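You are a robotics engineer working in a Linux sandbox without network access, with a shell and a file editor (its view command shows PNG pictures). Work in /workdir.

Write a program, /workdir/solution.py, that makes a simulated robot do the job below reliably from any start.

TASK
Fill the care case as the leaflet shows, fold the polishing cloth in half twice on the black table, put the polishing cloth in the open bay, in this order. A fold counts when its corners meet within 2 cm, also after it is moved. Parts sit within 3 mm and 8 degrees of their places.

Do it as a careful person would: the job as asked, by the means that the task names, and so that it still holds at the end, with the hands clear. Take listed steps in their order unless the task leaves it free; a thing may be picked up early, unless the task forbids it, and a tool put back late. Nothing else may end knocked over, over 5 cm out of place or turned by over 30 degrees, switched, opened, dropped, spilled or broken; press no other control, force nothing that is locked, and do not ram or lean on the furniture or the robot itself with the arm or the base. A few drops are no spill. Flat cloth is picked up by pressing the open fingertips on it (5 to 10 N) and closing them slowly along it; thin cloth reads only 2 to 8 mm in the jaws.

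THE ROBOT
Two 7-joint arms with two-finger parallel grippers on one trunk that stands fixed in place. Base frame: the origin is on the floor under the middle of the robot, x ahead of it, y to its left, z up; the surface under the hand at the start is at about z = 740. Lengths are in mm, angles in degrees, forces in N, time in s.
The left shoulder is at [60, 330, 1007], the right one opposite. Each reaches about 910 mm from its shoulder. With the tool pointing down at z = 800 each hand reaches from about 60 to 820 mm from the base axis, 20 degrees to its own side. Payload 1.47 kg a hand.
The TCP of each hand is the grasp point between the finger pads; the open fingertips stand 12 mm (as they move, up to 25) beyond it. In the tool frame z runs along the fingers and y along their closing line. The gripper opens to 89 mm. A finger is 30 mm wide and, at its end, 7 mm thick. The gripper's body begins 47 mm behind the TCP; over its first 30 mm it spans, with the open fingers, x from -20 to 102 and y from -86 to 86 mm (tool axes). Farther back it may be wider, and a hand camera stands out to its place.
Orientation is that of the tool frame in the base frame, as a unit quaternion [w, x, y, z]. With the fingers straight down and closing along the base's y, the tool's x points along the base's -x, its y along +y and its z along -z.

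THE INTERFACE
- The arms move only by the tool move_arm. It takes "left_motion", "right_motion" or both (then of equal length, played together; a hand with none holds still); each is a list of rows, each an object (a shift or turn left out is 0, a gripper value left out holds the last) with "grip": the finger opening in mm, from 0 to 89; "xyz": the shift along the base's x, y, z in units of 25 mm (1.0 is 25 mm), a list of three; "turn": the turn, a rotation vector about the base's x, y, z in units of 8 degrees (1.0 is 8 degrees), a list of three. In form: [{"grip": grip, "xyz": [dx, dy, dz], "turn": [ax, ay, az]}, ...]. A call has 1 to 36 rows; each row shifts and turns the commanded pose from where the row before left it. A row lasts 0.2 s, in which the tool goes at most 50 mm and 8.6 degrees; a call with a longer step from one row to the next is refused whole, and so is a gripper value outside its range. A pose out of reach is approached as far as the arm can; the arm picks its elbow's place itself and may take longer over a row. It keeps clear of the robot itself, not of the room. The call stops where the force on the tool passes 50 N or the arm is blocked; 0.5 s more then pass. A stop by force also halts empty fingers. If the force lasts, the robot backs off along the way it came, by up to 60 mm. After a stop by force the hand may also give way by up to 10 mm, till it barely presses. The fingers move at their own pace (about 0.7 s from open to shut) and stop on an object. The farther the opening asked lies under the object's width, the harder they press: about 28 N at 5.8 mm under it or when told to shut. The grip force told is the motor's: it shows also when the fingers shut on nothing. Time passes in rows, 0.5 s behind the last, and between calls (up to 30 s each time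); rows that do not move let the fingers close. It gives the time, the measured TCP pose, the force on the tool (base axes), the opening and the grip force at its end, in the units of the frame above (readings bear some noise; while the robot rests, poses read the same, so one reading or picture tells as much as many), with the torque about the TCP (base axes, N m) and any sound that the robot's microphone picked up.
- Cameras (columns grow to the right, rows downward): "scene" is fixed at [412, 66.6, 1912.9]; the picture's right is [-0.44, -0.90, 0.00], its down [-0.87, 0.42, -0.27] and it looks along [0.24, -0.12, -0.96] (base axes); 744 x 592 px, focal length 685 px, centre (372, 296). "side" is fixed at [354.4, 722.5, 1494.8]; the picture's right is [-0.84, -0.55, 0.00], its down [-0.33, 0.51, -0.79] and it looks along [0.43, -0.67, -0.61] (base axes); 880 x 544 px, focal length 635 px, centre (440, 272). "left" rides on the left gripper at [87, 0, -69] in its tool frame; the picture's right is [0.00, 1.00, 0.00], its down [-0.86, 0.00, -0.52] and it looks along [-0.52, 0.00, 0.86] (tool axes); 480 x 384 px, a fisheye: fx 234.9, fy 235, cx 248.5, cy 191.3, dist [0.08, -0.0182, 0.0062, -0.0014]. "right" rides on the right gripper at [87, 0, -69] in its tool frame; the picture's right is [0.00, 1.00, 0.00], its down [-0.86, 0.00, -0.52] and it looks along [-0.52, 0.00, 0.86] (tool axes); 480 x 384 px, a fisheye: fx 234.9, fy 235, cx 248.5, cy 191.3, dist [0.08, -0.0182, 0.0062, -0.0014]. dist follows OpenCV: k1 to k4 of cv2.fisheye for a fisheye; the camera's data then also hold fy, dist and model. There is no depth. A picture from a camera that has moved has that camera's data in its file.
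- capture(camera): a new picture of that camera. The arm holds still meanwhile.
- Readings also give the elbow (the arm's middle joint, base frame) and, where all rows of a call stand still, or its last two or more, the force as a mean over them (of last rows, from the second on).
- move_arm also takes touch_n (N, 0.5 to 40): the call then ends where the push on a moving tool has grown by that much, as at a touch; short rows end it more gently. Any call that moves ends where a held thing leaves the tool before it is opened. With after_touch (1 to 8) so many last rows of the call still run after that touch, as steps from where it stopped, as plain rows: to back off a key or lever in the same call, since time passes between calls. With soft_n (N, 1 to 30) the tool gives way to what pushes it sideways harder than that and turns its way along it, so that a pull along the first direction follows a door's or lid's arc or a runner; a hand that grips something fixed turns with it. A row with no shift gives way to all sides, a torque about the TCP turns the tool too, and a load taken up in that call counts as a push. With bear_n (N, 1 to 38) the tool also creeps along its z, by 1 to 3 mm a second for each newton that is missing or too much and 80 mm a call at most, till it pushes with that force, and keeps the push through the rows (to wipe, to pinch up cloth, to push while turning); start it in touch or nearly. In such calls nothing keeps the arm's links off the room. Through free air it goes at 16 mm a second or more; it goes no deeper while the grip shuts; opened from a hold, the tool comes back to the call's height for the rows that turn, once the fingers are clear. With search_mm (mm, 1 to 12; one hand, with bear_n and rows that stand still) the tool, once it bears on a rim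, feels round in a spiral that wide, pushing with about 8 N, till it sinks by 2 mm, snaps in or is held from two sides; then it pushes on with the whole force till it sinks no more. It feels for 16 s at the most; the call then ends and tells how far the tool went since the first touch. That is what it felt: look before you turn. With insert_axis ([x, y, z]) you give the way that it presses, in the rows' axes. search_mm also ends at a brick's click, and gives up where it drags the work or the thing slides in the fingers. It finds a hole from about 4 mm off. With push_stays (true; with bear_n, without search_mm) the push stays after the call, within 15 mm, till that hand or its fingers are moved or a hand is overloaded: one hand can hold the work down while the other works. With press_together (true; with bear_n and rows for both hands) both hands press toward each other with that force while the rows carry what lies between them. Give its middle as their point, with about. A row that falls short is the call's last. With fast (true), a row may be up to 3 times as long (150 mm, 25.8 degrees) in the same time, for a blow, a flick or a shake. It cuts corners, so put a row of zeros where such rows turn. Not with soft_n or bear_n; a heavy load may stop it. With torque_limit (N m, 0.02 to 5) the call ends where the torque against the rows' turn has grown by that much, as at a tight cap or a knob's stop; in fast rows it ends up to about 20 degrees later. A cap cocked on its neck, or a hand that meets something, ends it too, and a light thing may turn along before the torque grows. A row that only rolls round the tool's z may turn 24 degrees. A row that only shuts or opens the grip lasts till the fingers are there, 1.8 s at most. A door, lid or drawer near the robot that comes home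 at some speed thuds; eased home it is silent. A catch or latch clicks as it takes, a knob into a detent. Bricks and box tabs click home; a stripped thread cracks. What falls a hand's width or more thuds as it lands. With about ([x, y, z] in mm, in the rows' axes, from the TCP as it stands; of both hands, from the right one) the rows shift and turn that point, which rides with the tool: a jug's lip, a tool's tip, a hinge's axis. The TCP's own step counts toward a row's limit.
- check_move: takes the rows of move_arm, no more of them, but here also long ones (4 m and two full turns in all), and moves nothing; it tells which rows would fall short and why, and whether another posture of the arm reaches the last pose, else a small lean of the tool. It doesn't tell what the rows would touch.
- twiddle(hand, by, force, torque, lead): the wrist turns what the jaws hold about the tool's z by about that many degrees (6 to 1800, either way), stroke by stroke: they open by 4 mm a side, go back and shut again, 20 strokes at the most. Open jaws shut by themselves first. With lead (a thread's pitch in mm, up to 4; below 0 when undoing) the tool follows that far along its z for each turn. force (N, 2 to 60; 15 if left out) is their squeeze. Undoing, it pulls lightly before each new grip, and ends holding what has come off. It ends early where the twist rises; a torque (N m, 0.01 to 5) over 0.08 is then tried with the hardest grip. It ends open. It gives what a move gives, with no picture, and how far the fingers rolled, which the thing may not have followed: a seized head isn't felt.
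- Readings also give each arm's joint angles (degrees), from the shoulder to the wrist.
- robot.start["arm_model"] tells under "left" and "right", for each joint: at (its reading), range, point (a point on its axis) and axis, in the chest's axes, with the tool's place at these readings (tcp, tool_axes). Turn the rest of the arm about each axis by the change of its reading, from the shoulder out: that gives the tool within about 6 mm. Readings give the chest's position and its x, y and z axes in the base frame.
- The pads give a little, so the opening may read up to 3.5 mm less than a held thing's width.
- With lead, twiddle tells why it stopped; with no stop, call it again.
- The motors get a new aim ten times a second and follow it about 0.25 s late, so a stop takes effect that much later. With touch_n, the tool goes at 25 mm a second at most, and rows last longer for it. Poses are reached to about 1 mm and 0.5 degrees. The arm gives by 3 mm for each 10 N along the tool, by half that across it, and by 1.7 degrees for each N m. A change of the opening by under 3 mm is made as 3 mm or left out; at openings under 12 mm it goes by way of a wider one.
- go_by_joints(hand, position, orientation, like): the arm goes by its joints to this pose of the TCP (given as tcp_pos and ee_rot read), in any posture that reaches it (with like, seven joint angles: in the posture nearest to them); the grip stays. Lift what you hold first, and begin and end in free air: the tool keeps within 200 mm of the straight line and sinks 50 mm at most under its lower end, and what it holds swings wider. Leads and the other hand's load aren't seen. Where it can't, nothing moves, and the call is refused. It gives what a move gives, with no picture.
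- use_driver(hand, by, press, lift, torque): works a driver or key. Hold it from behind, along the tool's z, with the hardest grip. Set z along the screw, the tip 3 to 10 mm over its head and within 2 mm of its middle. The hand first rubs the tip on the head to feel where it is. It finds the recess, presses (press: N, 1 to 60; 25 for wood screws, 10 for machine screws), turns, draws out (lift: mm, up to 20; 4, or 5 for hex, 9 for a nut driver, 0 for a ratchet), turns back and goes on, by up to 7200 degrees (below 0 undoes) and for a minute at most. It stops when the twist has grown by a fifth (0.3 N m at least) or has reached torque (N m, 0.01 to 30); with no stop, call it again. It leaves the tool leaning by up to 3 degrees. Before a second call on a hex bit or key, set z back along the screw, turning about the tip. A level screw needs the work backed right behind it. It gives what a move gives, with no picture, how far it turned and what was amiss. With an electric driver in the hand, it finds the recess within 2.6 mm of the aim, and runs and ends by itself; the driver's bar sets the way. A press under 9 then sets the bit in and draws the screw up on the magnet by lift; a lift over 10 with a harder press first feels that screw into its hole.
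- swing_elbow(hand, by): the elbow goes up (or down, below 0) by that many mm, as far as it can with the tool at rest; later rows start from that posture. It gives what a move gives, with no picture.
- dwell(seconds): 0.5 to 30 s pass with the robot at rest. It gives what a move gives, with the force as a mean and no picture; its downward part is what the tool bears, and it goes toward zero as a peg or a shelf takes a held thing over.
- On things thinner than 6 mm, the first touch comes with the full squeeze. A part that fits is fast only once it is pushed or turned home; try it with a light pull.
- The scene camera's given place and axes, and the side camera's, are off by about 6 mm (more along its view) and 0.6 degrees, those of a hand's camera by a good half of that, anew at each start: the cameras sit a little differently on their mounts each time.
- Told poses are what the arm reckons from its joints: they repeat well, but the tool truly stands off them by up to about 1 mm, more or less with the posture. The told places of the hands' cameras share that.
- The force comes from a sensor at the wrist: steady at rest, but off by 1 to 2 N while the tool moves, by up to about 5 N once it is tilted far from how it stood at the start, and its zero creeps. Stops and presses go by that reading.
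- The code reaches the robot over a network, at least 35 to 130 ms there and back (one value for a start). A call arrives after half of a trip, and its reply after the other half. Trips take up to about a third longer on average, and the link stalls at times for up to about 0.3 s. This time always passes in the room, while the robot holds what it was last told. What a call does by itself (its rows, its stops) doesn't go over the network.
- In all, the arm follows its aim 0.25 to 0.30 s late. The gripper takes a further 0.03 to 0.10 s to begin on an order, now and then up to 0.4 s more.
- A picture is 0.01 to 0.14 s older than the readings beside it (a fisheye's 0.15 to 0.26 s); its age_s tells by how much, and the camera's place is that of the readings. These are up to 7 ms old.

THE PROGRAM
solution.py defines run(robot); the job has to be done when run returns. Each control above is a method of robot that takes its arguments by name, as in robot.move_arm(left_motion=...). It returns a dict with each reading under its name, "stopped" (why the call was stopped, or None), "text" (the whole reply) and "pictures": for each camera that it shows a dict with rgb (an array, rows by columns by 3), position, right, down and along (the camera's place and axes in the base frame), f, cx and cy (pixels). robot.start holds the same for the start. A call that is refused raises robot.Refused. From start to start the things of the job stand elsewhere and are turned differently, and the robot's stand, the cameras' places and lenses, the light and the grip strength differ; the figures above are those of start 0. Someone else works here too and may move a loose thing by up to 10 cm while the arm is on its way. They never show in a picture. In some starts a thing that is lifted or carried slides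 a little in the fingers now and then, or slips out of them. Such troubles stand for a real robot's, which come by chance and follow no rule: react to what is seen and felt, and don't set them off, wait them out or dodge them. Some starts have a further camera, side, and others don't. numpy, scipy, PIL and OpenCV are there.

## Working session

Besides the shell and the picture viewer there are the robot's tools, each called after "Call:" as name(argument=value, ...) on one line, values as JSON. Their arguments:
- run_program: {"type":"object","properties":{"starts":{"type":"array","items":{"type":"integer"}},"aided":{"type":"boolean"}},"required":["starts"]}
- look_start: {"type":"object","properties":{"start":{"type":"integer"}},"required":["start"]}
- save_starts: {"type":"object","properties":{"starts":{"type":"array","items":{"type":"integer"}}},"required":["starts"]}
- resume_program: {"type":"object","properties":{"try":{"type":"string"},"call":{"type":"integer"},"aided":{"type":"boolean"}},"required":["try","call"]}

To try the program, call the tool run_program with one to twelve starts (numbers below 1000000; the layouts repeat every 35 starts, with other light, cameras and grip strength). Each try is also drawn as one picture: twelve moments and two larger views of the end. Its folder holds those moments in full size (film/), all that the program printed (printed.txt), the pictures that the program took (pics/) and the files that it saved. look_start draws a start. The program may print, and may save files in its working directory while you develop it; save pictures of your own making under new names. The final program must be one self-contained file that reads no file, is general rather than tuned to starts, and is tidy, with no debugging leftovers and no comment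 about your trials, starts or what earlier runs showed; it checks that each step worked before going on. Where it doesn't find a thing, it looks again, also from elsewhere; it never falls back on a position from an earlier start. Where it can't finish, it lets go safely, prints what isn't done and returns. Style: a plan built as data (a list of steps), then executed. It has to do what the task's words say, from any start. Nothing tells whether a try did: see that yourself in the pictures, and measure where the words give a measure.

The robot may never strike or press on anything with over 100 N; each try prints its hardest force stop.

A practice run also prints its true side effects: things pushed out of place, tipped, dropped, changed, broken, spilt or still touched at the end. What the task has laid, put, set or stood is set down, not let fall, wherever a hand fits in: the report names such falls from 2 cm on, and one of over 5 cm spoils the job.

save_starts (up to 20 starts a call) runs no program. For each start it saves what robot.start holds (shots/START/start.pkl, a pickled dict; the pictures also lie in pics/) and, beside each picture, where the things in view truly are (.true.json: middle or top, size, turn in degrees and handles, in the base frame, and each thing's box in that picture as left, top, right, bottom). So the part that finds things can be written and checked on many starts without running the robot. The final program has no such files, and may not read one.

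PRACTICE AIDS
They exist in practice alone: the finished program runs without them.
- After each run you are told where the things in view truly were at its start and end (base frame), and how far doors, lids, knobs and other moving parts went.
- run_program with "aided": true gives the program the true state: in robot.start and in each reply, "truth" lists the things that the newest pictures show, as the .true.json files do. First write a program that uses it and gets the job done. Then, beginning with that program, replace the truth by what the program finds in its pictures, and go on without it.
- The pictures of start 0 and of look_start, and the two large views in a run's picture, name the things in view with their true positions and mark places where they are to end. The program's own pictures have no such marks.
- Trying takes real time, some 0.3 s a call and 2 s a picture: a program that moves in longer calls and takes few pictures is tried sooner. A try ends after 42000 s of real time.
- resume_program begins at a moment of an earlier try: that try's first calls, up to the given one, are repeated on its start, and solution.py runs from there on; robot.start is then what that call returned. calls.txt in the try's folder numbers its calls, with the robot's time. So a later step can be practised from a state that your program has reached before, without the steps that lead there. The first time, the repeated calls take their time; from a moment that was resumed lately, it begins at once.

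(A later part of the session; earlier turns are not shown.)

```bash
cd /workdir; wc -l src/*.py exp/*.py tools/*.py; cat src/f_cloth.py
```

```text
   194 src/a_base.py
   244 src/b_body.py
   288 src/c_sight.py
   331 src/c_sight2.py
   135 src/d_bench.py
   442 src/e_parts.py
   384 src/f_cloth.py
    66 src/g_plan.py
   115 exp/cl.py
    71 exp/cl2.py
    63 exp/cl3.py
    38 exp/cl4.py
    56 exp/cl5.py
    55 exp/cl6.py
    33 exp/e1.py
    63 exp/e2.py
     9 exp/e3.py
    11 exp/e4.py
   109 exp/e5.py
     5 exp/e6.py
    12 exp/e7.py
    28 exp/e8.py
    40 exp/e9.py
    70 exp/lib.py
   376 exp/old_parts.py
   235 exp/old_sight2.py
    23 exp/p1.py
    16 exp/p2.py
  1256 exp/sol015.py
    45 tools/common.py
    23 tools/mk_pd.py
    51 tools/mock.py
     7 tools/pdata.py
    15 tools/show.py
    20 tools/st_pd.py
    15 tools/t_case.py
    25 tools/t_cloth.py
    25 tools/t_corner.py
    16 tools/t_crops.py
    11 tools/t_dbg.py
    25 tools/t_fall.py
    27 tools/t_kit.py
    14 tools/t_m.py
    15 tools/t_parts.py
    14 tools/t_parts2.py
    12 tools/t_room.py
    26 tools/t_sp.py
     9 tools/t_sp2.py
     9 tools/t_v.py
    11 tools/v1.py
    18 tools/v2.py
    20 tools/v3.py
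  5221 total


# ---------------------------------------------------------------- the cloth

CLOTH = np.array([294.5, 315.0])
CLOTH_Z = TABLE_Z + 1.0
CORNER_GAP, CORNER_INSET = 36.0, 36.0
CORNER_YAWS = [(0, 0.0), (1, 180.0), (1, 20.0), (1, -20.0), (4, 90.0), (4, -90.0)]
HANG_Z = 1050.0
OVER_EDGE = False
BACK_UP = False


class Sheet:
    """The cloth's outline in one picture, and its four outermost points from the near left one clockwise."""

    def __init__(self, view, outline):
        self.view, self.outline = view, outline
        box = box_around(outline)[0]
        self.frame = Frame(box.xy, wrap(box.yaw, 90.0))
        self.tips = outline[np.argmax(self.frame.to_local(outline) @ [[-1, 1, 1, -1], [1, 1, -1, -1]], 0)]
        self.sides = np.linalg.norm(self.tips - np.roll(self.tips, -1, 0), axis=1)
        self.cover = area(outline) / CLOTH.prod()
        moments = cv2.moments(outline.astype(np.float32))
        self.centre = np.array([moments["m10"], moments["m01"]]) / moments["m00"]

    def misfit(self, sizes):
        """How far the sides and diagonals are from those of the best fitting one of these rectangles."""
        diagonals = np.linalg.norm(self.tips[:2] - self.tips[2:], axis=1)
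        return min(max(np.abs(self.sides - np.tile(size, 2)).max(), 0.7 * np.abs(diagonals - norm(size)).max())
                   for size in sizes)


class Cloth:
    """Spreads, folds and stows the cloth."""

    def __init__(self, bench):
        self.bench, self.body = bench, bench.body
        self.sheet = None
        self.expected = None
        self.held_at = []
        self.smoothings = []

    @cached_property
    def middle(self):
        """The middle of a free patch of table, left of the case, on which both hands can work the cloth."""
        room = self.bench.room
        first = np.array([room.near + 180.0, max(self.bench.things["case"][:, 1].max() + 235.0, 20.0)])
        places = first + np.array(list(itertools.product(range(0, 80, 10), range(0, 320, 10))))
        patch = Grid([10.0, 0.0], np.array([190.0, 215.0]), 10.0).xy.reshape(-1, 2)
        intrusion = np.maximum(-room.off_leaflet(at(places[:, None] + patch, TABLE_Z)).min(1), 0.0)
        return places[np.argmin(6.0 * intrusion + 0.3 * np.abs(places - [440.0, 0.0]).sum(1))]

    # -- looking

    def survey(self, distance=470.0, level=TABLE_Z + 3.0):
        """Look at the whole cloth with the right hand's camera."""
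        body, room = self.body, self.bench.room
        for attempt in range(4):
            if self.expected is None:
                outline, _ = find_cloth(self.bench.overlook(), room, cell=2.0)
                self.expected = self.middle if outline is None else box_around(outline)[0].xy
            body.park(["left"])
            view = body.look_from("right", body.viewpoint("right", at(self.expected, level), distance + 40.0 * attempt))
            outline, whole = find_cloth(view, room, level)
            self.expected = None if outline is None else box_around(outline)[0].xy
            if whole:
                self.sheet = Sheet(view, outline)
                return self.sheet
        raise Trouble("the cloth is not wholly in view")

    def lies_flat(self):
        return self.survey().misfit([CLOTH, CLOTH[::-1]]) < 9.0

    def lies_halved(self):
        return self.survey(420.0, TABLE_Z + 5.0).misfit([CLOTH / [2, 1] - 3.0, CLOTH[::-1] / [2, 1] - 3.0]) < 12.0

    def lies_lengthwise(self):
        return self.survey(420.0, TABLE_Z + 5.0).misfit([CLOTH / [1, 2] - 3.0, CLOTH[::-1] / [1, 2] - 3.0]) < 13.0

    def lies_quartered(self):
        return self.survey(300.0, TABLE_Z + 8.0).misfit([CLOTH / 2 - 3.0, CLOTH[::-1] / 2 - 3.0]) < 15.0

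    def lies_in_bay(self):
        sheet = self.survey(300.0, FLOOR_Z + 8.0)
        bay = Frame(self.bench.room.case.to_room([0.0, BAY_Y]), self.bench.room.case.yaw)
        return bay.outside(sheet.outline, CASE_HALF[0] - CASE_WALL).max() < 4.0

    # -- handling

    def rub(self, gaps, force, ends=None, hands=None):
        """Bear on the cloth while the opening goes from one gap to the other and the hands go to their ends."""
        aim = self.body.aim
        ends = ends or {h: aim[h] for h in hands}
        count = max(abs(gaps[1] - gaps[0]) / 7.7, *(max(norm(p.pos[:2] - aim[h].pos[:2]) / 10.0,
                                                        abs(p.yaw - aim[h].yaw) / 5.0) for h, p in ends.items()))
        shares = np.append(np.linspace(0.0, 1.0, int(np.clip(np.ceil(count), 2, 28)) + 1), [1.0, 1.0])
        grips = gaps[0] + shares * (gaps[1] - gaps[0])
        self.body.press({h: [aim[h].toward(end.at_height(aim[h].pos[2]), share).raised(tip_length(grip))
                             for share, grip in zip(shares, grips)] for h, end in ends.items()}, grips, force)

    def pinch(self, poses, gap, force):
        """Press the open fingertips on the cloth, close them along it and lift a little."""
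        body = self.body
        self.bench.approach(poses, gap, self.travel_height(poses))
        self.rub((gap, 0.0), force, hands=poses)
        body.move({h: Pose.by_tip(p.tip(gap), p.yaw, p.lean).raised(20.0) for h, p in poses.items()}, speed=60.0, rest=2)
        if not all(self.holds(h) for h in poses):
            raise Trouble("the fingers closed without the cloth")

    def travel_height(self, poses):
        from_afar = any(norm(self.body.aim[h].pos[:2] - p.pos[:2]) > 100.0 for h, p in poses.items())
        return CLEAR_Z if from_afar else TABLE_Z + 60.0

    def holds(self, hand):
        return 0.7 < self.body.gap(hand) < 25.0

    def carry(self, ways, speed, **options):
        """Take the fingertips along ways, each a list of places with the hand's bearing there."""
        return self.body.move({h: [self.body.reaching(h, tip, yaw) for tip, yaw in way] for h, way in ways.items()},
                              speed=speed, **options)

    def carry_both(self, stations, y, yaws, speed, leans=None, **options):
        """Take both hands side by side through stations, each an x, a height and a spacing."""
        return self.body.move({h: [self.body.reaching(h, [x, y + SIDE[h] * spacing / 2, z], yaws[h],
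                                                      lean=leans[h] if leans else np.zeros(2))
                                   for x, z, spacing in stations] for h in HANDS}, speed=speed, **options)

    def let_go(self):
        """Lay down what is held of the cloth on the free patch, and lift the hands off it."""
        body = self.body
        holding = [h for h in HANDS if self.holds(h)]
        tips = {h: body.aim[h].tip() for h in holding}
        if any(tip[2] > TABLE_Z + 45.0 for tip in tips.values()):
            shift = self.middle + [60.0, 0.0] - np.mean(list(tips.values()), 0)[:2]
            self.carry({h: [(at(tip[:2] + shift, z), body.aim[h].yaw) for z in (max(tip[2], 950.0), TABLE_Z + 20.0)]
                        for h, tip in tips.items()}, 160.0)
        if holding:
            body.set_grip(holding, [45.0])
        body.rise(HANDS, CLEAR_Z)
        self.expected, self.smoothings = None, []

    # -- spreading it

    def open_out(self):
        """One round toward a flat cloth: smooth it if little is amiss, else hang it by two corners and lay it anew."""
        if self.smoothings and self.sheet.cover > 0.86:
            self.smooth(self.smoothings.pop())
            return
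        self.smoothings = []
        first, second = self.choose_corners()
        self.body.park(["right"])
        twist = {"left": self.take_corner("left", first)}
        self.expected = self.sheet.centre if second is None else (self.sheet.centre + second.xy) / 2
        if second is None or second.xy[1] > first.xy[1] - 190.0:
            self.draw_aside(twist["left"], first)
        second = self.find_second(second)
        if second is None:
            self.trail(twist["left"])
            second = self.find_second(None)
        if second is None:
            self.set_down(["left"])
            return
        twist["right"] = self.take_corner("right", second)
        self.hang_and_lay(twist)

    def corner_stances(self, hand, corner):
        return self.bench.stances(hand, at(corner.xy - CORNER_INSET * corner.out, CLOTH_Z),
                                  [(rank, bearing(corner.out) + turn) for rank, turn in CORNER_YAWS], CORNER_GAP)

    def worth(self, corner):
        """A corner that was just held is often bunched, so others go first."""
        return (corner.score + 0.02) * (0.3 if any(norm(corner.xy - xy) < 75.0 for xy in self.held_at) else 1.0)

    def choose_corners(self):
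        """The corner for the left hand, and the one that is likely to share a hem with it, if any."""
        sheet = self.sheet
        corners = cloth_corners(sheet.view, sheet.outline)[:6]
        around = len(evenly(sheet.outline))
        choices = []
        for first in corners:
            if next(self.corner_stances("left", first), None) is None:
                continue
            choices.append((0.12 * self.worth(first), first, None))
            for second in corners:
                leads = first.xy[1] + 150.0 * first.score > second.xy[1] + 150.0 * second.score
                if leads and second.score > 0.12 and 60.0 < norm(first.xy - second.xy) < CLOTH.max() + 15.0:
                    neighbours = abs(wrap(first.along - second.along, around)) < CLOTH.max() + 30.0
                    choices.append((self.worth(first) * self.worth(second) * (1.0 if neighbours else 0.4), first, second))
        if not choices:
            raise Trouble("no corner of the cloth is within reach")
        return max(choices, key=lambda choice: choice[0])[1:]

    def take_corner(self, hand, corner):
        """Pinch a corner. Returns the angle from the hand's bearing to the way the corner points."""
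        body = self.body
        for pose in self.corner_stances(hand, corner):
            twist = wrap(bearing(corner.out) - pose.yaw)
            to_side = wrap(SIDE[hand] * 90.0 - bearing(corner.out))
            if (abs(pose.yaw + to_side - body.outward(hand, self.middle + [0.0, SIDE[hand] * 130.0])) < ROLL_RANGE
                    and (hand == "left" or body.apart({"left": body.aim["left"], "right": pose}))):
                self.pinch({hand: pose}, CORNER_GAP, 7.0)
                return twist
        self.held_at.append(corner.xy)
        raise Trouble("no hand fits at the cloth's corner")

    def pointing(self, hand, twist, way, xy):
        """The hand's bearing at which the held corner points this way, as far as the wrist rolls."""
        yaw = self.body.aim[hand].yaw
        side = yaw + wrap(SIDE[hand] * 90.0 - yaw - twist)
        out = self.body.outward(hand, xy)
        return float(np.clip(side + way - SIDE[hand] * 90.0, out - ROLL_RANGE, out + ROLL_RANGE))

    def draw_aside(self, twist, corner):
        """Draw the left hand's corner out to the left, which pulls its neighbours out of the heap."""
        here = self.body.aim["left"]
        end = np.array([self.middle[0] + 50.0, max(corner.xy[1] + 30.0, self.sheet.centre[1] + 150.0)])
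        self.carry({"left": [(here.tip() + [0.0, 0.0, 30.0], here.yaw),
                             (at(end, TABLE_Z + 80.0), self.pointing("left", twist, 65.0, end))]}, 200.0)
        self.expected = end - [40.0, 150.0]

    def trail(self, twist):
        """Let the cloth hang free from the left hand's corner, then lay it out in a train behind it."""
        x, y = self.middle
        yaw = self.pointing("left", twist, 90.0, [x, y])
        here = self.body.aim["left"]
        self.body.park(["right"])
        self.carry({"left": [(here.tip() + [0.0, 0.0, 150.0], here.yaw), ([x, y - 60.0, 1160.0], yaw),
                             ([x, y - 120.0, 1150.0], yaw), ([x, y - 40.0, 1060.0], yaw),
                             ([x, y + 190.0, 810.0], yaw), ([x, y + 290.0, TABLE_Z + 25.0], yaw)]}, 220.0)
        self.expected = np.array([x, y + 50.0])

    def find_second(self, foreseen):
        """With one corner in the left hand, look for a neighbouring one that the right hand can take."""
        body = self.body
        held = body.aim["left"].tip()
        target = np.array([self.expected[0], min(self.expected[1], held[1] - 170.0)])
        view = body.look_from("right", body.viewpoint("right", at(target, TABLE_Z), 380.0))
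        outline, _ = find_cloth(view, self.bench.room)
        if outline is None or not self.holds("left"):
            raise Trouble("the cloth left the fingers")
        self.sheet = Sheet(view, outline)
        corners = [c for c in cloth_corners(view, outline)
                   if c.score > 0.12 and 130.0 < norm(at(c.xy, TABLE_Z) - held) < CLOTH.max() - 10.0
                   and any(body.apart({"left": body.aim["left"], "right": p}) for p in self.corner_stances("right", c))]
        return max(corners, default=None,
                   key=lambda c: self.worth(c) * (2.0 if foreseen and norm(c.xy - foreseen.xy) < 40.0 else 1.0))

    def hang_and_lay(self, twist):
        """Hang the cloth taut from both hands, then lay it by drawing it along the table, its face still up."""
        body = self.body
        x, y = self.middle
        tips = {h: body.aim[h].tip() for h in HANDS}
        line = tips["left"][:2] - tips["right"][:2]
        way = 1.0 if across(line) @ (self.sheet.centre - tips["right"][:2]) > 0.0 else -1.0
        spacing = float(np.clip(norm(line) - 5.0, 185.0, 240.0))
        yaws = {h: body.aim[h].yaw for h in HANDS}
        self.carry({h: [(tips[h] + [0.0, 0.0, 70.0], yaws[h]),
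                        ([x - 90.0 * way, y + SIDE[h] * spacing / 2, HANG_Z + 10.0], yaws[h])] for h in HANDS}, 240.0)
        taut = self.carry_both([(x - 90.0 * way, HANG_Z + 10.0, CLOTH.max() + 70.0)], y, yaws, 25.0, touch_n=2.0)
        if not (taut and all(self.holds(h) for h in HANDS)):
            raise Trouble("a corner left the fingers")
        spacing = norm(body.aim["left"].tip() - body.aim["right"].tip()) - 4.0
        wanted = {h: self.pointing(h, twist[h], SIDE[h] * (90.0 - 45.0 * way), [x, y + SIDE[h] * 130.0]) for h in HANDS}
        for hand in HANDS:
            turned = {h: replace(body.aim[h], yaw=wanted[h] if h == hand else yaws[h]) for h in HANDS}
            yaws[hand] = wanted[hand] if body.apart(turned, 10.0) else yaws[hand]
        slope = ([(-205.0, HANG_Z), (-185.0, 980.0), (35.0, 800.0)] if way > 0 else
                 [(-180.0, HANG_Z), (-120.0, 1000.0), (50.0, 800.0)])
        if BACK_UP:
            self.carry_both([(x + way * s, z, spacing) for s, z in slope + [(120.0, 778.0)]]
                            + [(x + way * 95.0, 746.0, spacing - 30.0), (x + way * 115.0, 746.0, spacing)], y, yaws, 200.0)
        else:
            self.carry_both([(x + way * s, z, spacing) for s, z in slope + [(105.0, 765.0), (120.0, 748.0)]], y, yaws, 200.0)
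        self.set_down(HANDS)
        self.smoothings = [way, way]

    def set_down(self, hands):
        """Spread the pinched ridge again under light pressure, and leave it."""
        body = self.body
        self.held_at = [body.aim[h].tip()[:2] for h in hands]
        body.move({h: body.aim[h].raised(TABLE_Z + 7.0 - body.aim[h].tip()[2]) for h in hands}, speed=80.0)
        self.rub((0.0, CORNER_GAP + 4.0), 4.0, hands=hands)
        body.rise(hands, TABLE_Z + 80.0)
        self.expected = self.middle

    def smooth(self, way):
        """Press on the two corners that were laid last and draw them outward, which takes the slack out."""
        tips = self.sheet.tips
        ends, backs = (tips[[1, 2]], tips[[0, 3]]) if way > 0 else (tips[[0, 3]], tips[[1, 2]])
        poses, pulled = {}, {}
        for hand, tip, other, back in zip(HANDS, ends, ends[::-1], backs):
            spot = at(tip + 20.0 * unit(self.sheet.centre - tip), CLOTH_Z)
            pull = at(30.0 * unit(unit(tip - back) + 0.35 * unit(tip - other)), 0.0)
            pulled[hand] = self.body.reaching(hand, spot + pull + [0.0, 0.0, 25.0], SIDE[hand] * 60.0).raised(-25.0)
            poses[hand] = pulled[hand].shifted(-pull)
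        if min(self.bench.clearance(p, 0.0) for p in pulled.values()) < 3.0:
            self.smoothings = []
            return
        self.bench.approach(poses, 0.0)
        self.rub((0.0, 0.0), 3.0, pulled)
        self.body.rise(HANDS, TABLE_Z + 60.0)

    # -- folding it

    def fold(self):
        """Pinch the cloth's cross line at both ends, lift it so that the halves hang together, and lay it away."""
        body = self.body
        tips, depth = self.sheet.tips, self.sheet.sides[[0, 2]].mean()
        depth = CLOTH[np.argmin(np.abs(CLOTH - depth - 2.0))]
        line = tips[:2].mean(0) - tips[2:].mean(0)
        spacing, gap = max(norm(line) - 32.0, 124.0), 0.247 * depth
        options = [self.bench.stances(h, at(tips.mean(0) + SIDE[h] * unit(line) * spacing / 2, CLOTH_Z),
                                      [(0, bearing(line)), (0, bearing(-line))], gap) for h in HANDS]
        pairs = sorted(itertools.product(*(itertools.islice(o, 20) for o in options)),
                       key=lambda pair: sum(norm(p.lean) ** 2 for p in pair))
        poses = next((dict(zip(HANDS, p)) for p in pairs if body.apart(dict(zip(HANDS, p)), gap)), None)
        if poses is None:
            raise Trouble("the hands do not fit at the cloth's cross line")
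        self.pinch(poses, gap, 10.0)
        x, y = self.middle
        leg, end = depth / 2 - 30.0, x + 70.0
        yaws = {h: poses[h].yaw + 90.0 - bearing(line) for h in HANDS}
        leans = {h: poses[h].lean for h in HANDS}
        edge = self.bench.room.near - 40.0
        over_edge = OVER_EDGE and all(body.spans(h, Pose.by_tip([edge, y + SIDE[h] * spacing / 2, 780.0], 0.0)) for h in HANDS)
        if over_edge:
            slope = [(edge, leg + 25.0), (edge, 45.0), (edge + 60.0, 24.0), (end - 40.0, 15.0), (end, 12.0)]
        else:
            slope = [(end + s, z) for s, z in ((-215.0, leg + 25.0), (-200.0, leg + 2.0), (-155.0, leg - 12.0),
                                               (-110.0, leg - 42.0), (-60.0, leg - 85.0), (-15.0, 14.0), (0.0, 12.0))]
        body.move({h: body.lifted(h, body.aim[h], leg + 5.0) for h in HANDS}, speed=120.0)
        self.carry_both([(slope[0][0], TABLE_Z + slope[0][1], spacing)], y, yaws, 120.0, leans, rest=2)
        self.carry_both([(s, TABLE_Z + z, spacing) for s, z in slope[1:]], y, yaws, 120.0, leans)
        body.set_grip(HANDS, [26.0])
        self.carry_both([(end + s, TABLE_Z + z, spacing) for s, z in ((18.0, 22.0), (48.0, 24.0), (55.0, 80.0))], y, yaws, 120.0, leans)
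        self.expected = np.array([end - 40.0, y])

    def turn(self):
        """Press on the middle of the halved cloth and turn it on the table, its folded edge to the left."""
        sheet = self.sheet
        lengthwise = sheet.sides[0] > sheet.sides[1]
        turn = 90.0 * (not lengthwise) - sheet.frame.yaw
        start = next(self.bench.stances("right", at(sheet.tips.mean(0), CLOTH_Z), [(0, 90.0 - turn)], OPEN), None)
        end = next(self.bench.stances("right", at(self.middle + [10.0, 0.0], CLOTH_Z), [(0, 90.0)], OPEN), None)
        if start is None or end is None:
            raise Trouble("the halved cloth is out of reach")
        self.bench.approach({"right": start}, OPEN)
        self.rub((OPEN, OPEN), 4.0, {"right": end})
        self.body.rise(["right"], TABLE_Z + 60.0)
        self.expected = self.middle

    def stow(self):
        """Pinch the folded cloth near its fold, draw it over the case's wall into the bay and spread it there."""
        body, case, tips = self.body, self.bench.room.case, self.sheet.tips
        forward = unit(tips[[1, 2]].mean(0) - tips[[0, 3]].mean(0))
        gap, from_fold, aside = 88.0, 54.0, 15.0
        spot = tips[[1, 2]].mean(0) - from_fold * forward - aside * across(forward)
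        last = self.sheet.sides[[0, 2]].mean() / 2 - from_fold + 6.0
        options = []
        for side in (90.0, -90.0):
            take = next(self.bench.stances("right", at(spot, CLOTH_Z), [(0, bearing(forward) + side)], gap), None)
            for turn in (0.0, 90.0, 180.0) if take else ():
                way = heading(case.yaw + turn)
                centre = case.to_room([0.0, BAY_Y]) - aside * across(way)
                leave = next(self.bench.stances("right", at(centre + last * way, FLOOR_Z + 1.0),
                                                [(0, bearing(way) + side)], gap), None)
                if leave:
                    options.append((norm(leave.lean) + norm(take.lean) + abs(leave.yaw - take.yaw) / 60.0, take, leave, way))
        if not options:
            raise Trouble("the hand does not fit into the bay")
        _, take, leave, way = min(options, key=lambda option: option[0])
        self.pinch({"right": take}, gap, 12.0)
        ridge = leave.tip(gap)[:2] - way * (gap / 2 - 3.0)
        slope = [(-150.0, 925.0), (-135.0, RIM_Z + 22.0), (-55.0, RIM_Z + 14.0), (-18.0, FLOOR_Z + 24.0)]
        self.carry({"right": [(at(take.tip(gap), 925.0), take.yaw), (at(ridge + slope[0][0] * way, 925.0), leave.yaw)]}, 160.0)
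        down = Pose.by_tip(at(ridge, leave.tip(gap)[2] + 11.0), leave.yaw, leave.lean)
        body.move({"right": [body.reaching("right", at(ridge + s * way, z), leave.yaw) for s, z in slope[1:]] + [down]},
                  speed=100.0)
        if not self.holds("right"):
            raise Trouble("the cloth left the fingers")
        self.rub((0.0, gap), 6.0, {"right": leave})
        body.rise(["right"], CLEAR_Z)
        self.expected = case.to_room([0.0, BAY_Y])
```

```bash
cd /workdir; cat src/a_base.py src/b_body.py
```

```text
"""Fill the record care case, fold the polishing cloth twice and lay it in the open bay.

Lengths are in mm, angles in degrees, forces in N; places are in the robot's base frame.
"""
import copy
import itertools
from dataclasses import dataclass, field, replace
from functools import cached_property, partial

import cv2
import numpy as np
from scipy import ndimage
from scipy.optimize import least_squares
from scipy.spatial import KDTree
from scipy.spatial.transform import Rotation

HANDS = ("left", "right")
OTHER = {"left": "right", "right": "left"}
SIDE = {"left": 1.0, "right": -1.0}
OPEN = 89.0


class Trouble(Exception):
    """A step did not work; the message says what was seen or felt."""


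# ---------------------------------------------------------------- geometry

def norm(v):
    return float(np.linalg.norm(v))


def unit(v):
    return np.asarray(v, float) / max(norm(v), 1e-9)


def heading(degrees):
    return np.array([np.cos(np.radians(degrees)), np.sin(np.radians(degrees))])


def bearing(v):
    return float(np.degrees(np.arctan2(v[1], v[0])))


def wrap(degrees, period=360.0):
    return (degrees + period / 2) % period - period / 2


def across(v):
    return np.array([-v[1], v[0]])


def at(xy, z):
    """Points of the plane, raised to the height z."""
    xy = np.asarray(xy, float)[..., :2]
    return np.concatenate([xy, np.broadcast_to(z, xy.shape[:-1])[..., None]], -1)


def tip_length(gap):
    """How far the fingertips stand beyond the TCP; they swing on a 55 mm link."""
    return -30.0 + float(np.sqrt(55.0 ** 2 - (gap / 2 - 9.0) ** 2))


@dataclass(frozen=True)
class Pose:
    """A TCP place, the bearing of the tool's camera side, and the lean of the fingers.

    The lean is a level vector: the way the fingers point, as long as their angle to the plumb line.
    """
    pos: np.ndarray
    yaw: float
    lean: np.ndarray = field(default_factory=lambda: np.zeros(2))

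    @property
    def rot(self):
        upright = Rotation.from_euler("xz", [180.0, self.yaw], degrees=True)
        return Rotation.from_rotvec([self.lean[1], -self.lean[0], 0.0], degrees=True) * upright

    @property
    def axes(self):
        return self.rot.as_matrix()

    @classmethod
    def of(cls, pos, rot, yaw_near):
        finger = rot.apply([0.0, 0.0, 1.0])
        lean = unit(finger[:2]) * np.degrees(np.arccos(np.clip(-finger[2], -1, 1)))
        upright = Rotation.from_rotvec([-lean[1], lean[0], 0.0], degrees=True) * rot
        yaw = yaw_near + wrap(bearing(upright.apply([1.0, 0.0, 0.0])) - yaw_near)
        return cls(np.array(pos, float), yaw, lean)

    @classmethod
    def by_tip(cls, tip, yaw, lean=(0.0, 0.0), gap=0.0):
        """The pose that puts the middle of the fingertips at tip."""
        pose = cls(np.asarray(tip, float), yaw, np.asarray(lean, float))
        return pose.shifted(-tip_length(gap) * pose.axes[:, 2])

    def tip(self, gap=0.0):
        return self.pos + tip_length(gap) * self.axes[:, 2]

    def shifted(self, by):
        return replace(self, pos=self.pos + by)

    def raised(self, by):
        return self.shifted([0.0, 0.0, by])

    def at_height(self, z):
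        return replace(self, pos=at(self.pos, z))

    def toward(self, other, share):
        return Pose(self.pos + share * (other.pos - self.pos), self.yaw + share * (other.yaw - self.yaw),
                    self.lean + share * (other.lean - self.lean))


class View:
    """One picture with its camera."""

    def __init__(self, picture):
        self.rgb = np.asarray(picture["rgb"])
        self.pos = np.array(picture["position"], float)
        axes = np.array([picture[k] for k in ("right", "down", "along")], float).T
        self.axes = Rotation.from_matrix(axes).as_matrix()
        self.focal = np.array([picture["f"], picture.get("fy", picture["f"])], float)
        self.centre = np.array([picture["cx"], picture["cy"]], float)
        self.dist = np.array(picture["dist"], float) if picture.get("model") == "fisheye" else None

    def remounted(self, fix):
        """The same picture with its camera shifted (mm) and turned (degrees) about its own axes."""
        view = copy.copy(self)
        view.pos = self.pos + self.axes @ fix[:3]
        view.axes = self.axes @ Rotation.from_rotvec(fix[3:], degrees=True).as_matrix()
        return view

    def _bend(self, angle):
        return angle * np.polyval([*self.dist[::-1], 1.0], angle ** 2)

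    def project(self, points):
        local = (np.asarray(points, float) - self.pos) @ self.axes
        if self.dist is None:
            return self.centre + self.focal * local[..., :2] / np.maximum(local[..., 2:], 1e-3)
        off = np.maximum(np.linalg.norm(local[..., :2], axis=-1, keepdims=True), 1e-9)
        angle = np.minimum(np.arctan2(off, local[..., 2:]), 1.5)
        return self.centre + self.focal * local[..., :2] / off * self._bend(angle)

    def open_at(self, pixels):
        """Whether pixels lie in the picture; in a hand's picture, above or between the open fingers."""
        size = np.array(self.rgb.shape[1::-1])
        inside = ((pixels > 4.0) & (pixels < size - 5.0)).all(-1)
        if self.dist is None:
            return inside
        aside, down = np.moveaxis((pixels - self.centre) / self.focal, -1, 0)
        return inside & (down < np.where(np.abs(aside) < 0.28, 0.55, 0.16)) & (np.hypot(aside, down) < 1.17)

    def shows(self, points):
        return self.open_at(self.project(points))

    def rays(self, pixels):
        flat = (np.asarray(pixels, float) - self.centre) / self.focal
        off = np.maximum(np.linalg.norm(flat, axis=-1, keepdims=True), 1e-9)
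        if self.dist is None:
            angle = np.arctan(off)
        else:
            angles = np.linspace(0.0, 1.5, 1000)
            angle = np.interp(off, self._bend(angles), angles)
        return np.concatenate([flat / off * np.sin(angle), np.cos(angle)], -1) @ self.axes.T

    def on_level(self, pixels, z):
        rays = self.rays(pixels)
        return self.pos + rays * (z - self.pos[2]) / np.minimum(rays[..., 2:], -1e-3)

    def sample(self, points, image=None):
        """The picture's values at a grid of points in the room; zero outside the picture."""
        pixels = self.project(points).astype(np.float32)
        return cv2.remap(self.rgb if image is None else image, pixels[..., 0], pixels[..., 1], cv2.INTER_LINEAR)


class Grid:
    """A level raster as seen from above, with x upward and y to the left."""

    def __init__(self, centre, half, cell):
        self.cell = cell
        self.corner = np.asarray(centre, float)[:2] + half
        self.shape = tuple(int(n) for n in np.broadcast_to(half, 2) * 2 / cell)
        self.xy = self.place(np.stack(np.indices(self.shape)[::-1], -1))

    def place(self, pixels):
        return self.corner - np.asarray(pixels, float)[..., ::-1] * self.cell

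    def pixel(self, xy):
        return ((self.corner - np.asarray(xy, float)[..., :2]) / self.cell)[..., ::-1]

    def read(self, image, xy, outside=0.0):
        pixels = self.pixel(xy)
        return ndimage.map_coordinates(np.asarray(image, np.float32), np.atleast_2d(pixels).T[::-1], order=1,
                                       cval=outside).T.reshape(pixels.shape[:-1])


# ---------------------------------------------------------------- the robot

ROW_TIME = 0.2
MOST_ROWS = 36
WRIST_BACK, WRIST_OUT = 247.0, 76.0
ARM_FOLDED, ARM_SPAN = 220.0, 634.0
ROLL_RANGE = 150.0
CAMERA_AT = np.array([87.0, 0.0, -69.0])
USUAL_POSTURE = [10.0, -10.0, -10.0, 125.0, 0.0, 65.0, 0.0]


def hand_boxes(gap):
    """The gripper, its camera and the wrist as boxes in the tool frame: lower and upper corners."""
    tip, inner, link = tip_length(gap), gap / 2, 53.0 + 0.4 * gap
    jaw = [[(-15, inner, tip - 8), (15, inner + 7, tip)],
           [(-15, inner, tip - 42), (15, inner + 13, tip - 8)],
           [(-14, inner, -42), (14, (inner + 21 + link) / 2, tip - 42)],
           [(-14, inner, -75), (14, link, -42)]]
    mirrored = [[(a[0], -b[1], a[2]), (b[0], -a[1], b[2])] for a, b in jaw]
    return np.array(jaw + mirrored + [[(-24, -50, -70), (24, 50, -45)], [(-36, -50, -150), (36, 50, -70)],
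                                      [(-56, -17, -125), (-32, 17, -78)], [(70, -16, -102), (111, 16, -62)],
                                      [(36, -10, -135), (90, 10, -85)], [(-46, -46, -300), (46, 46, -150)]], float)


def hand_points(pose, gap):
    """Points all over the hand at this pose."""
    boxes = hand_boxes(gap)
    shares = np.array(list(itertools.product([0.0, 0.5, 1.0], repeat=3)))
    return pose.pos + (boxes[:, :1] + shares * (boxes[:, 1:] - boxes[:, :1])).reshape(-1, 3) @ pose.axes.T


def hand_clearance(pose, gap, points):
    """How near the hand at this pose comes to any of these points."""
    local = (points - pose.pos) @ pose.axes
    local = local[np.abs(local[:, :2]).max(1) < 150.0]
    boxes = hand_boxes(gap)[:, :, None]
    beyond = np.maximum(boxes[:, 0] - local, local - boxes[:, 1])
    return float((np.linalg.norm(np.maximum(beyond, 0.0), axis=-1) + np.minimum(beyond.max(-1), 0.0)).min(initial=40.0))


class Body:
    """Both arms and the cameras. It keeps track of the commanded poses, as rows are relative."""

    def __init__(self, robot):
        self.robot = robot
        self.now = robot.start
        chest = np.array(self.now["chest position"])
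        self.shoulder = {h: chest + robot.start["arm_model"][h]["point"][0] for h in HANDS}
        self.mount = {h: np.zeros(6) for h in HANDS}
        self.aim = {}
        for hand in HANDS:
            roll = SIDE[hand] * self.now[hand + "_joint angles"][6]
            self.aim[hand] = self.measured(hand, self.outward(hand, self.now[hand + "_tcp_pos"]) + roll)

    def measured(self, hand, yaw_near=None):
        w, x, y, z = self.now[hand + "_ee_rot"]
        yaw_near = self.aim[hand].yaw if yaw_near is None else yaw_near
        return Pose.of(self.now[hand + "_tcp_pos"], Rotation.from_quat([x, y, z, w]), yaw_near)

    def gap(self, hand):
        return self.now[hand + "_finger_gap"]

    @property
    def slipped(self):
        return "left the tool" in (self.now["stopped"] or "")

    def force(self, hand):
        return np.array(self.now[hand + "_force"])

    def outward(self, hand, xy):
        """The bearing from the shoulder to a place; the wrist rolls about equally far to both sides of it."""
        return bearing(np.asarray(xy)[:2] - self.shoulder[hand][:2])

    def stretch(self, hand, pose):
        """How far the wrist is from the shoulder at this pose."""
        finger = pose.axes[:, 2]
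        span = pose.pos - WRIST_BACK * finger - self.shoulder[hand]
        along = span @ finger
        return float(np.hypot(along, norm(span - along * finger) - WRIST_OUT))

    def spans(self, hand, pose, spare=0.0):
        return ARM_FOLDED + spare <= self.stretch(hand, pose) <= ARM_SPAN - spare

    def reaches(self, hand, pose):
        """Whether the arm gets there without a joint at its end and without its wrist bending over backward."""
        out = self.outward(hand, pose.pos)
        most_lean = max(12.0, (norm((pose.pos - self.shoulder[hand])[:2]) - 480.0) / 5.0)
        wrist = pose.pos - WRIST_BACK * pose.axes[:, 2]
        return (abs(pose.yaw - out) <= ROLL_RANGE and pose.lean @ heading(out) <= most_lean
                and SIDE[hand] * wrist[1] > -240.0 and self.spans(hand, pose))

    def _least_lean(self, hand, pose_at):
        poses = (pose_at(lean) for lean in sorted(range(-30, 50), key=abs))
        return next((pose for pose in poses if self.spans(hand, pose, 4.0)), None) or pose_at(40.0)

    def reaching(self, hand, tip, yaw, gap=0.0, lean=(0.0, 0.0)):
        """The pose that brings the fingertips to a place, leaning outward or inward no more than it must."""
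        out = heading(self.outward(hand, tip))
        return self._least_lean(hand, lambda more: Pose.by_tip(tip, yaw, lean + more * out, gap))

    def lifted(self, hand, pose, by):
        """The pose with its fingertips higher, leaning further only where the arm is too short for that."""
        if self.spans(hand, pose.raised(by)):
            return pose.raised(by)
        return self.reaching(hand, pose.tip() + [0.0, 0.0, by], pose.yaw, lean=pose.lean)

    def apart(self, poses, gap=40.0):
        """Whether both hands and forearms have room at these poses."""
        wrists = {h: (p.pos - WRIST_BACK * p.axes[:, 2])[:2] for h, p in poses.items()}
        for hand in HANDS:
            forearm = np.linspace(self.shoulder[hand][:2], wrists[hand] - WRIST_OUT * heading(
                self.outward(hand, wrists[hand])), 30)
            if np.linalg.norm(forearm - wrists[OTHER[hand]], axis=1).min() < 172.0:
                return False
        return hand_clearance(poses["left"], gap, hand_points(poses["right"], gap)) > 8.0

    def look(self, camera):
        view = View(self.robot.capture(camera=camera)["pictures"][camera])
        return view.remounted(self.mount[camera]) if camera in HANDS else view

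    def send(self, rows, **options):
        self.now = self.robot.move_arm(**{hand + "_motion": r for hand, r in rows.items()}, **options)
        return self.now["stopped"]

    def set_grip(self, hands, openings, **options):
        """Work the fingers through a list of openings, one to a row, while the arms stand."""
        hands = [hands] if isinstance(hands, str) else hands
        return self.send({h: [{"grip": float(g)} for g in np.atleast_1d(openings)] for h in hands}, **options)

    def _spaced(self, paths, speed):
        """Cut paths of equally many poses into rows, with a soft start and a soft end."""
        turn_rate = max(speed, 240.0) / 240.0 * 7.8
        legs = [max(max(norm(b.pos - a.pos) / (speed * ROW_TIME), 1e-3,
                        np.hypot(b.yaw - a.yaw, norm(b.lean - a.lean)) / turn_rate)
                    for a, b in pairs) for pairs in zip(*(itertools.pairwise(p) for p in paths.values()))]
        marks = np.concatenate([[0.0], np.cumsum(legs)])
        soft_in, soft_out = ([0.5], [0.5, 0.15]) if speed > 80.0 else ([], [])
        steps = soft_in + [1.0] * max(int(np.ceil(marks[-1] - sum(soft_in + soft_out))), int(speed <= 80.0)) + soft_out
        places = np.interp(np.cumsum(steps) / sum(steps) * marks[-1], marks, np.arange(len(marks)))
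        whole = np.minimum(places.astype(int), len(legs) - 1)
        return {hand: [path[0]] + [path[i].toward(path[i + 1], place - i) for i, place in zip(whole, places)]
                for hand, path in paths.items()}

    def move(self, paths, speed=240.0, grip=None, rest=0, **options):
        """Take one or both hands through their poses. Returns whether a touch ended the move."""
        paths = {h: [self.aim[h]] + (p if isinstance(p, list) else [p]) for h, p in paths.items()}
        poses = {h: p[1:] + [p[-1]] * rest for h, p in self._spaced(paths, speed).items()}
        count = len(next(iter(poses.values())))
        return any(self._play({h: p[first:first + MOST_ROWS] for h, p in poses.items()}, [grip] * MOST_ROWS,
                              **options, **({"fast": True} if speed > 240.0 else {}))
                   for first in range(0, count, MOST_ROWS))

    def press(self, poses, grips, force):
        """Play one pose and one opening to a row while the fingertips bear on what is under them."""
        self._play({h: [self.aim[h]] * 4 + [q.shifted(self.aim[h].pos - p[0].pos) for q in p] for h, p in poses.items()},
                   [grips[0]] * 4 + list(grips), bear_n=force)

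    def _play(self, poses, grips, **options):
        stopped = self.send({h: [self._row(a, b, g) for a, b, g in zip([self.aim[h]] + p, p, grips)]
                             for h, p in poses.items()}, **options)
        touched = "as was asked" in (stopped or "")
        short = "out of reach" in self.now["text"] and max(self._off(h, p[-1]) for h, p in poses.items()) > 6.0
        for hand, path in poses.items():
            begin, end = self.aim[hand], path[-1]
            actual = self.measured(hand, min(path, key=lambda pose: self._off(hand, pose)).yaw)
            if touched:
                line = unit(end.pos - begin.pos)
                self.aim[hand] = begin.shifted((actual.pos - begin.pos) @ line * line)
            elif stopped or short:
                self.aim[hand] = actual
            elif "bear_n" in options:
                finger = end.axes[:, 2]
                self.aim[hand] = end.shifted(((actual.pos - end.pos) @ finger + 0.3 * options["bear_n"]) * finger)
            else:
                free = norm(self.force(hand)) < 3.0
                self.aim[hand] = actual if free and self._off(hand, end) > 3.5 else end
        if short or (stopped and not touched):
            raise Trouble(stopped or "an arm fell short of its aim")
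        return touched

    def _off(self, hand, pose):
        actual = self.measured(hand)
        return max(norm(actual.pos - pose.pos), 2.0 * np.degrees((actual.rot * pose.rot.inv()).magnitude()))

    @staticmethod
    def _row(a, b, grip):
        row = {"xyz": ((b.pos - a.pos) / 25.0).tolist(),
               "turn": ((b.rot * a.rot.inv()).as_rotvec(degrees=True) / 8.0).tolist()}
        return row if grip is None else {**row, "grip": float(grip)}

    def trim(self, hand, pose, within=0.6):
        """Take out what is left between the measured pose and the wanted one."""
        for _ in range(2):
            if self._off(hand, pose) < within:
                break
            self.send({hand: [self._row(self.measured(hand), pose, None), {}]})
        self.aim[hand] = pose

    def rise(self, hands, height):
        """Lift the fingertips straight up to a height, where they are below it."""
        lifts = {h: height - self.aim[h].tip()[2] for h in hands}
        if max(lifts.values()) > 1.0:
            self.move({h: self.lifted(h, self.aim[h], max(by, 0.0)) for h, by in lifts.items()})

    def park(self, hands=HANDS):
        """Take the hands out to the sides, where they hide nothing, with the arms in their usual posture."""
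        rests = {h: Pose(np.array([330.0, SIDE[h] * 570.0, 980.0]), SIDE[h] * 30.0) for h in hands}
        away = {h: p for h, p in rests.items() if self._off(h, p) > 5.0}
        if away:
            self.rise(away, 900.0)
            self.move(away)
        for hand in hands:
            joints = self.now[hand + "_joint angles"]
            if joints[5] < 10.0 or abs(joints[2]) > 40.0 or abs(joints[4]) > 25.0:
                self.unwind(hand, rests[hand])

    def unwind(self, hand, pose):
        """Go to a pose by the joints, into the usual posture."""
        x, y, z, w = pose.rot.as_quat()
        try:
            self.now = self.robot.go_by_joints(hand=hand, position=pose.pos.tolist(), orientation=[w, x, y, z],
                                               like=USUAL_POSTURE)
        except self.robot.Refused:
            return
        self.aim[hand] = self.measured(hand, pose.yaw)

    def viewpoint(self, hand, target, distance, yaw=None):
        """A pose from which the hand's camera has the target midway between the fingertips and the picture's top."""
        out = self.outward(hand, target)
        sight = np.array([-np.sin(np.radians(15.0)), 0.0, np.cos(np.radians(15.0))])
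        yaw, plumb = (out, 15.0) if yaw is None else (yaw, 0.0)

        def pose_at(lean):
            pose = Pose(np.asarray(target, float), yaw, (plumb + lean) * heading(out))
            return pose.shifted(-pose.axes @ (distance * sight + CAMERA_AT))

        return self._least_lean(hand, pose_at)

    def look_from(self, hand, pose):
        self.rise([hand], min(pose.tip()[2], 880.0))
        self.move({hand: pose}, grip=OPEN, rest=int(self._off(hand, pose) > 5.0))
        return self.look(hand)
```

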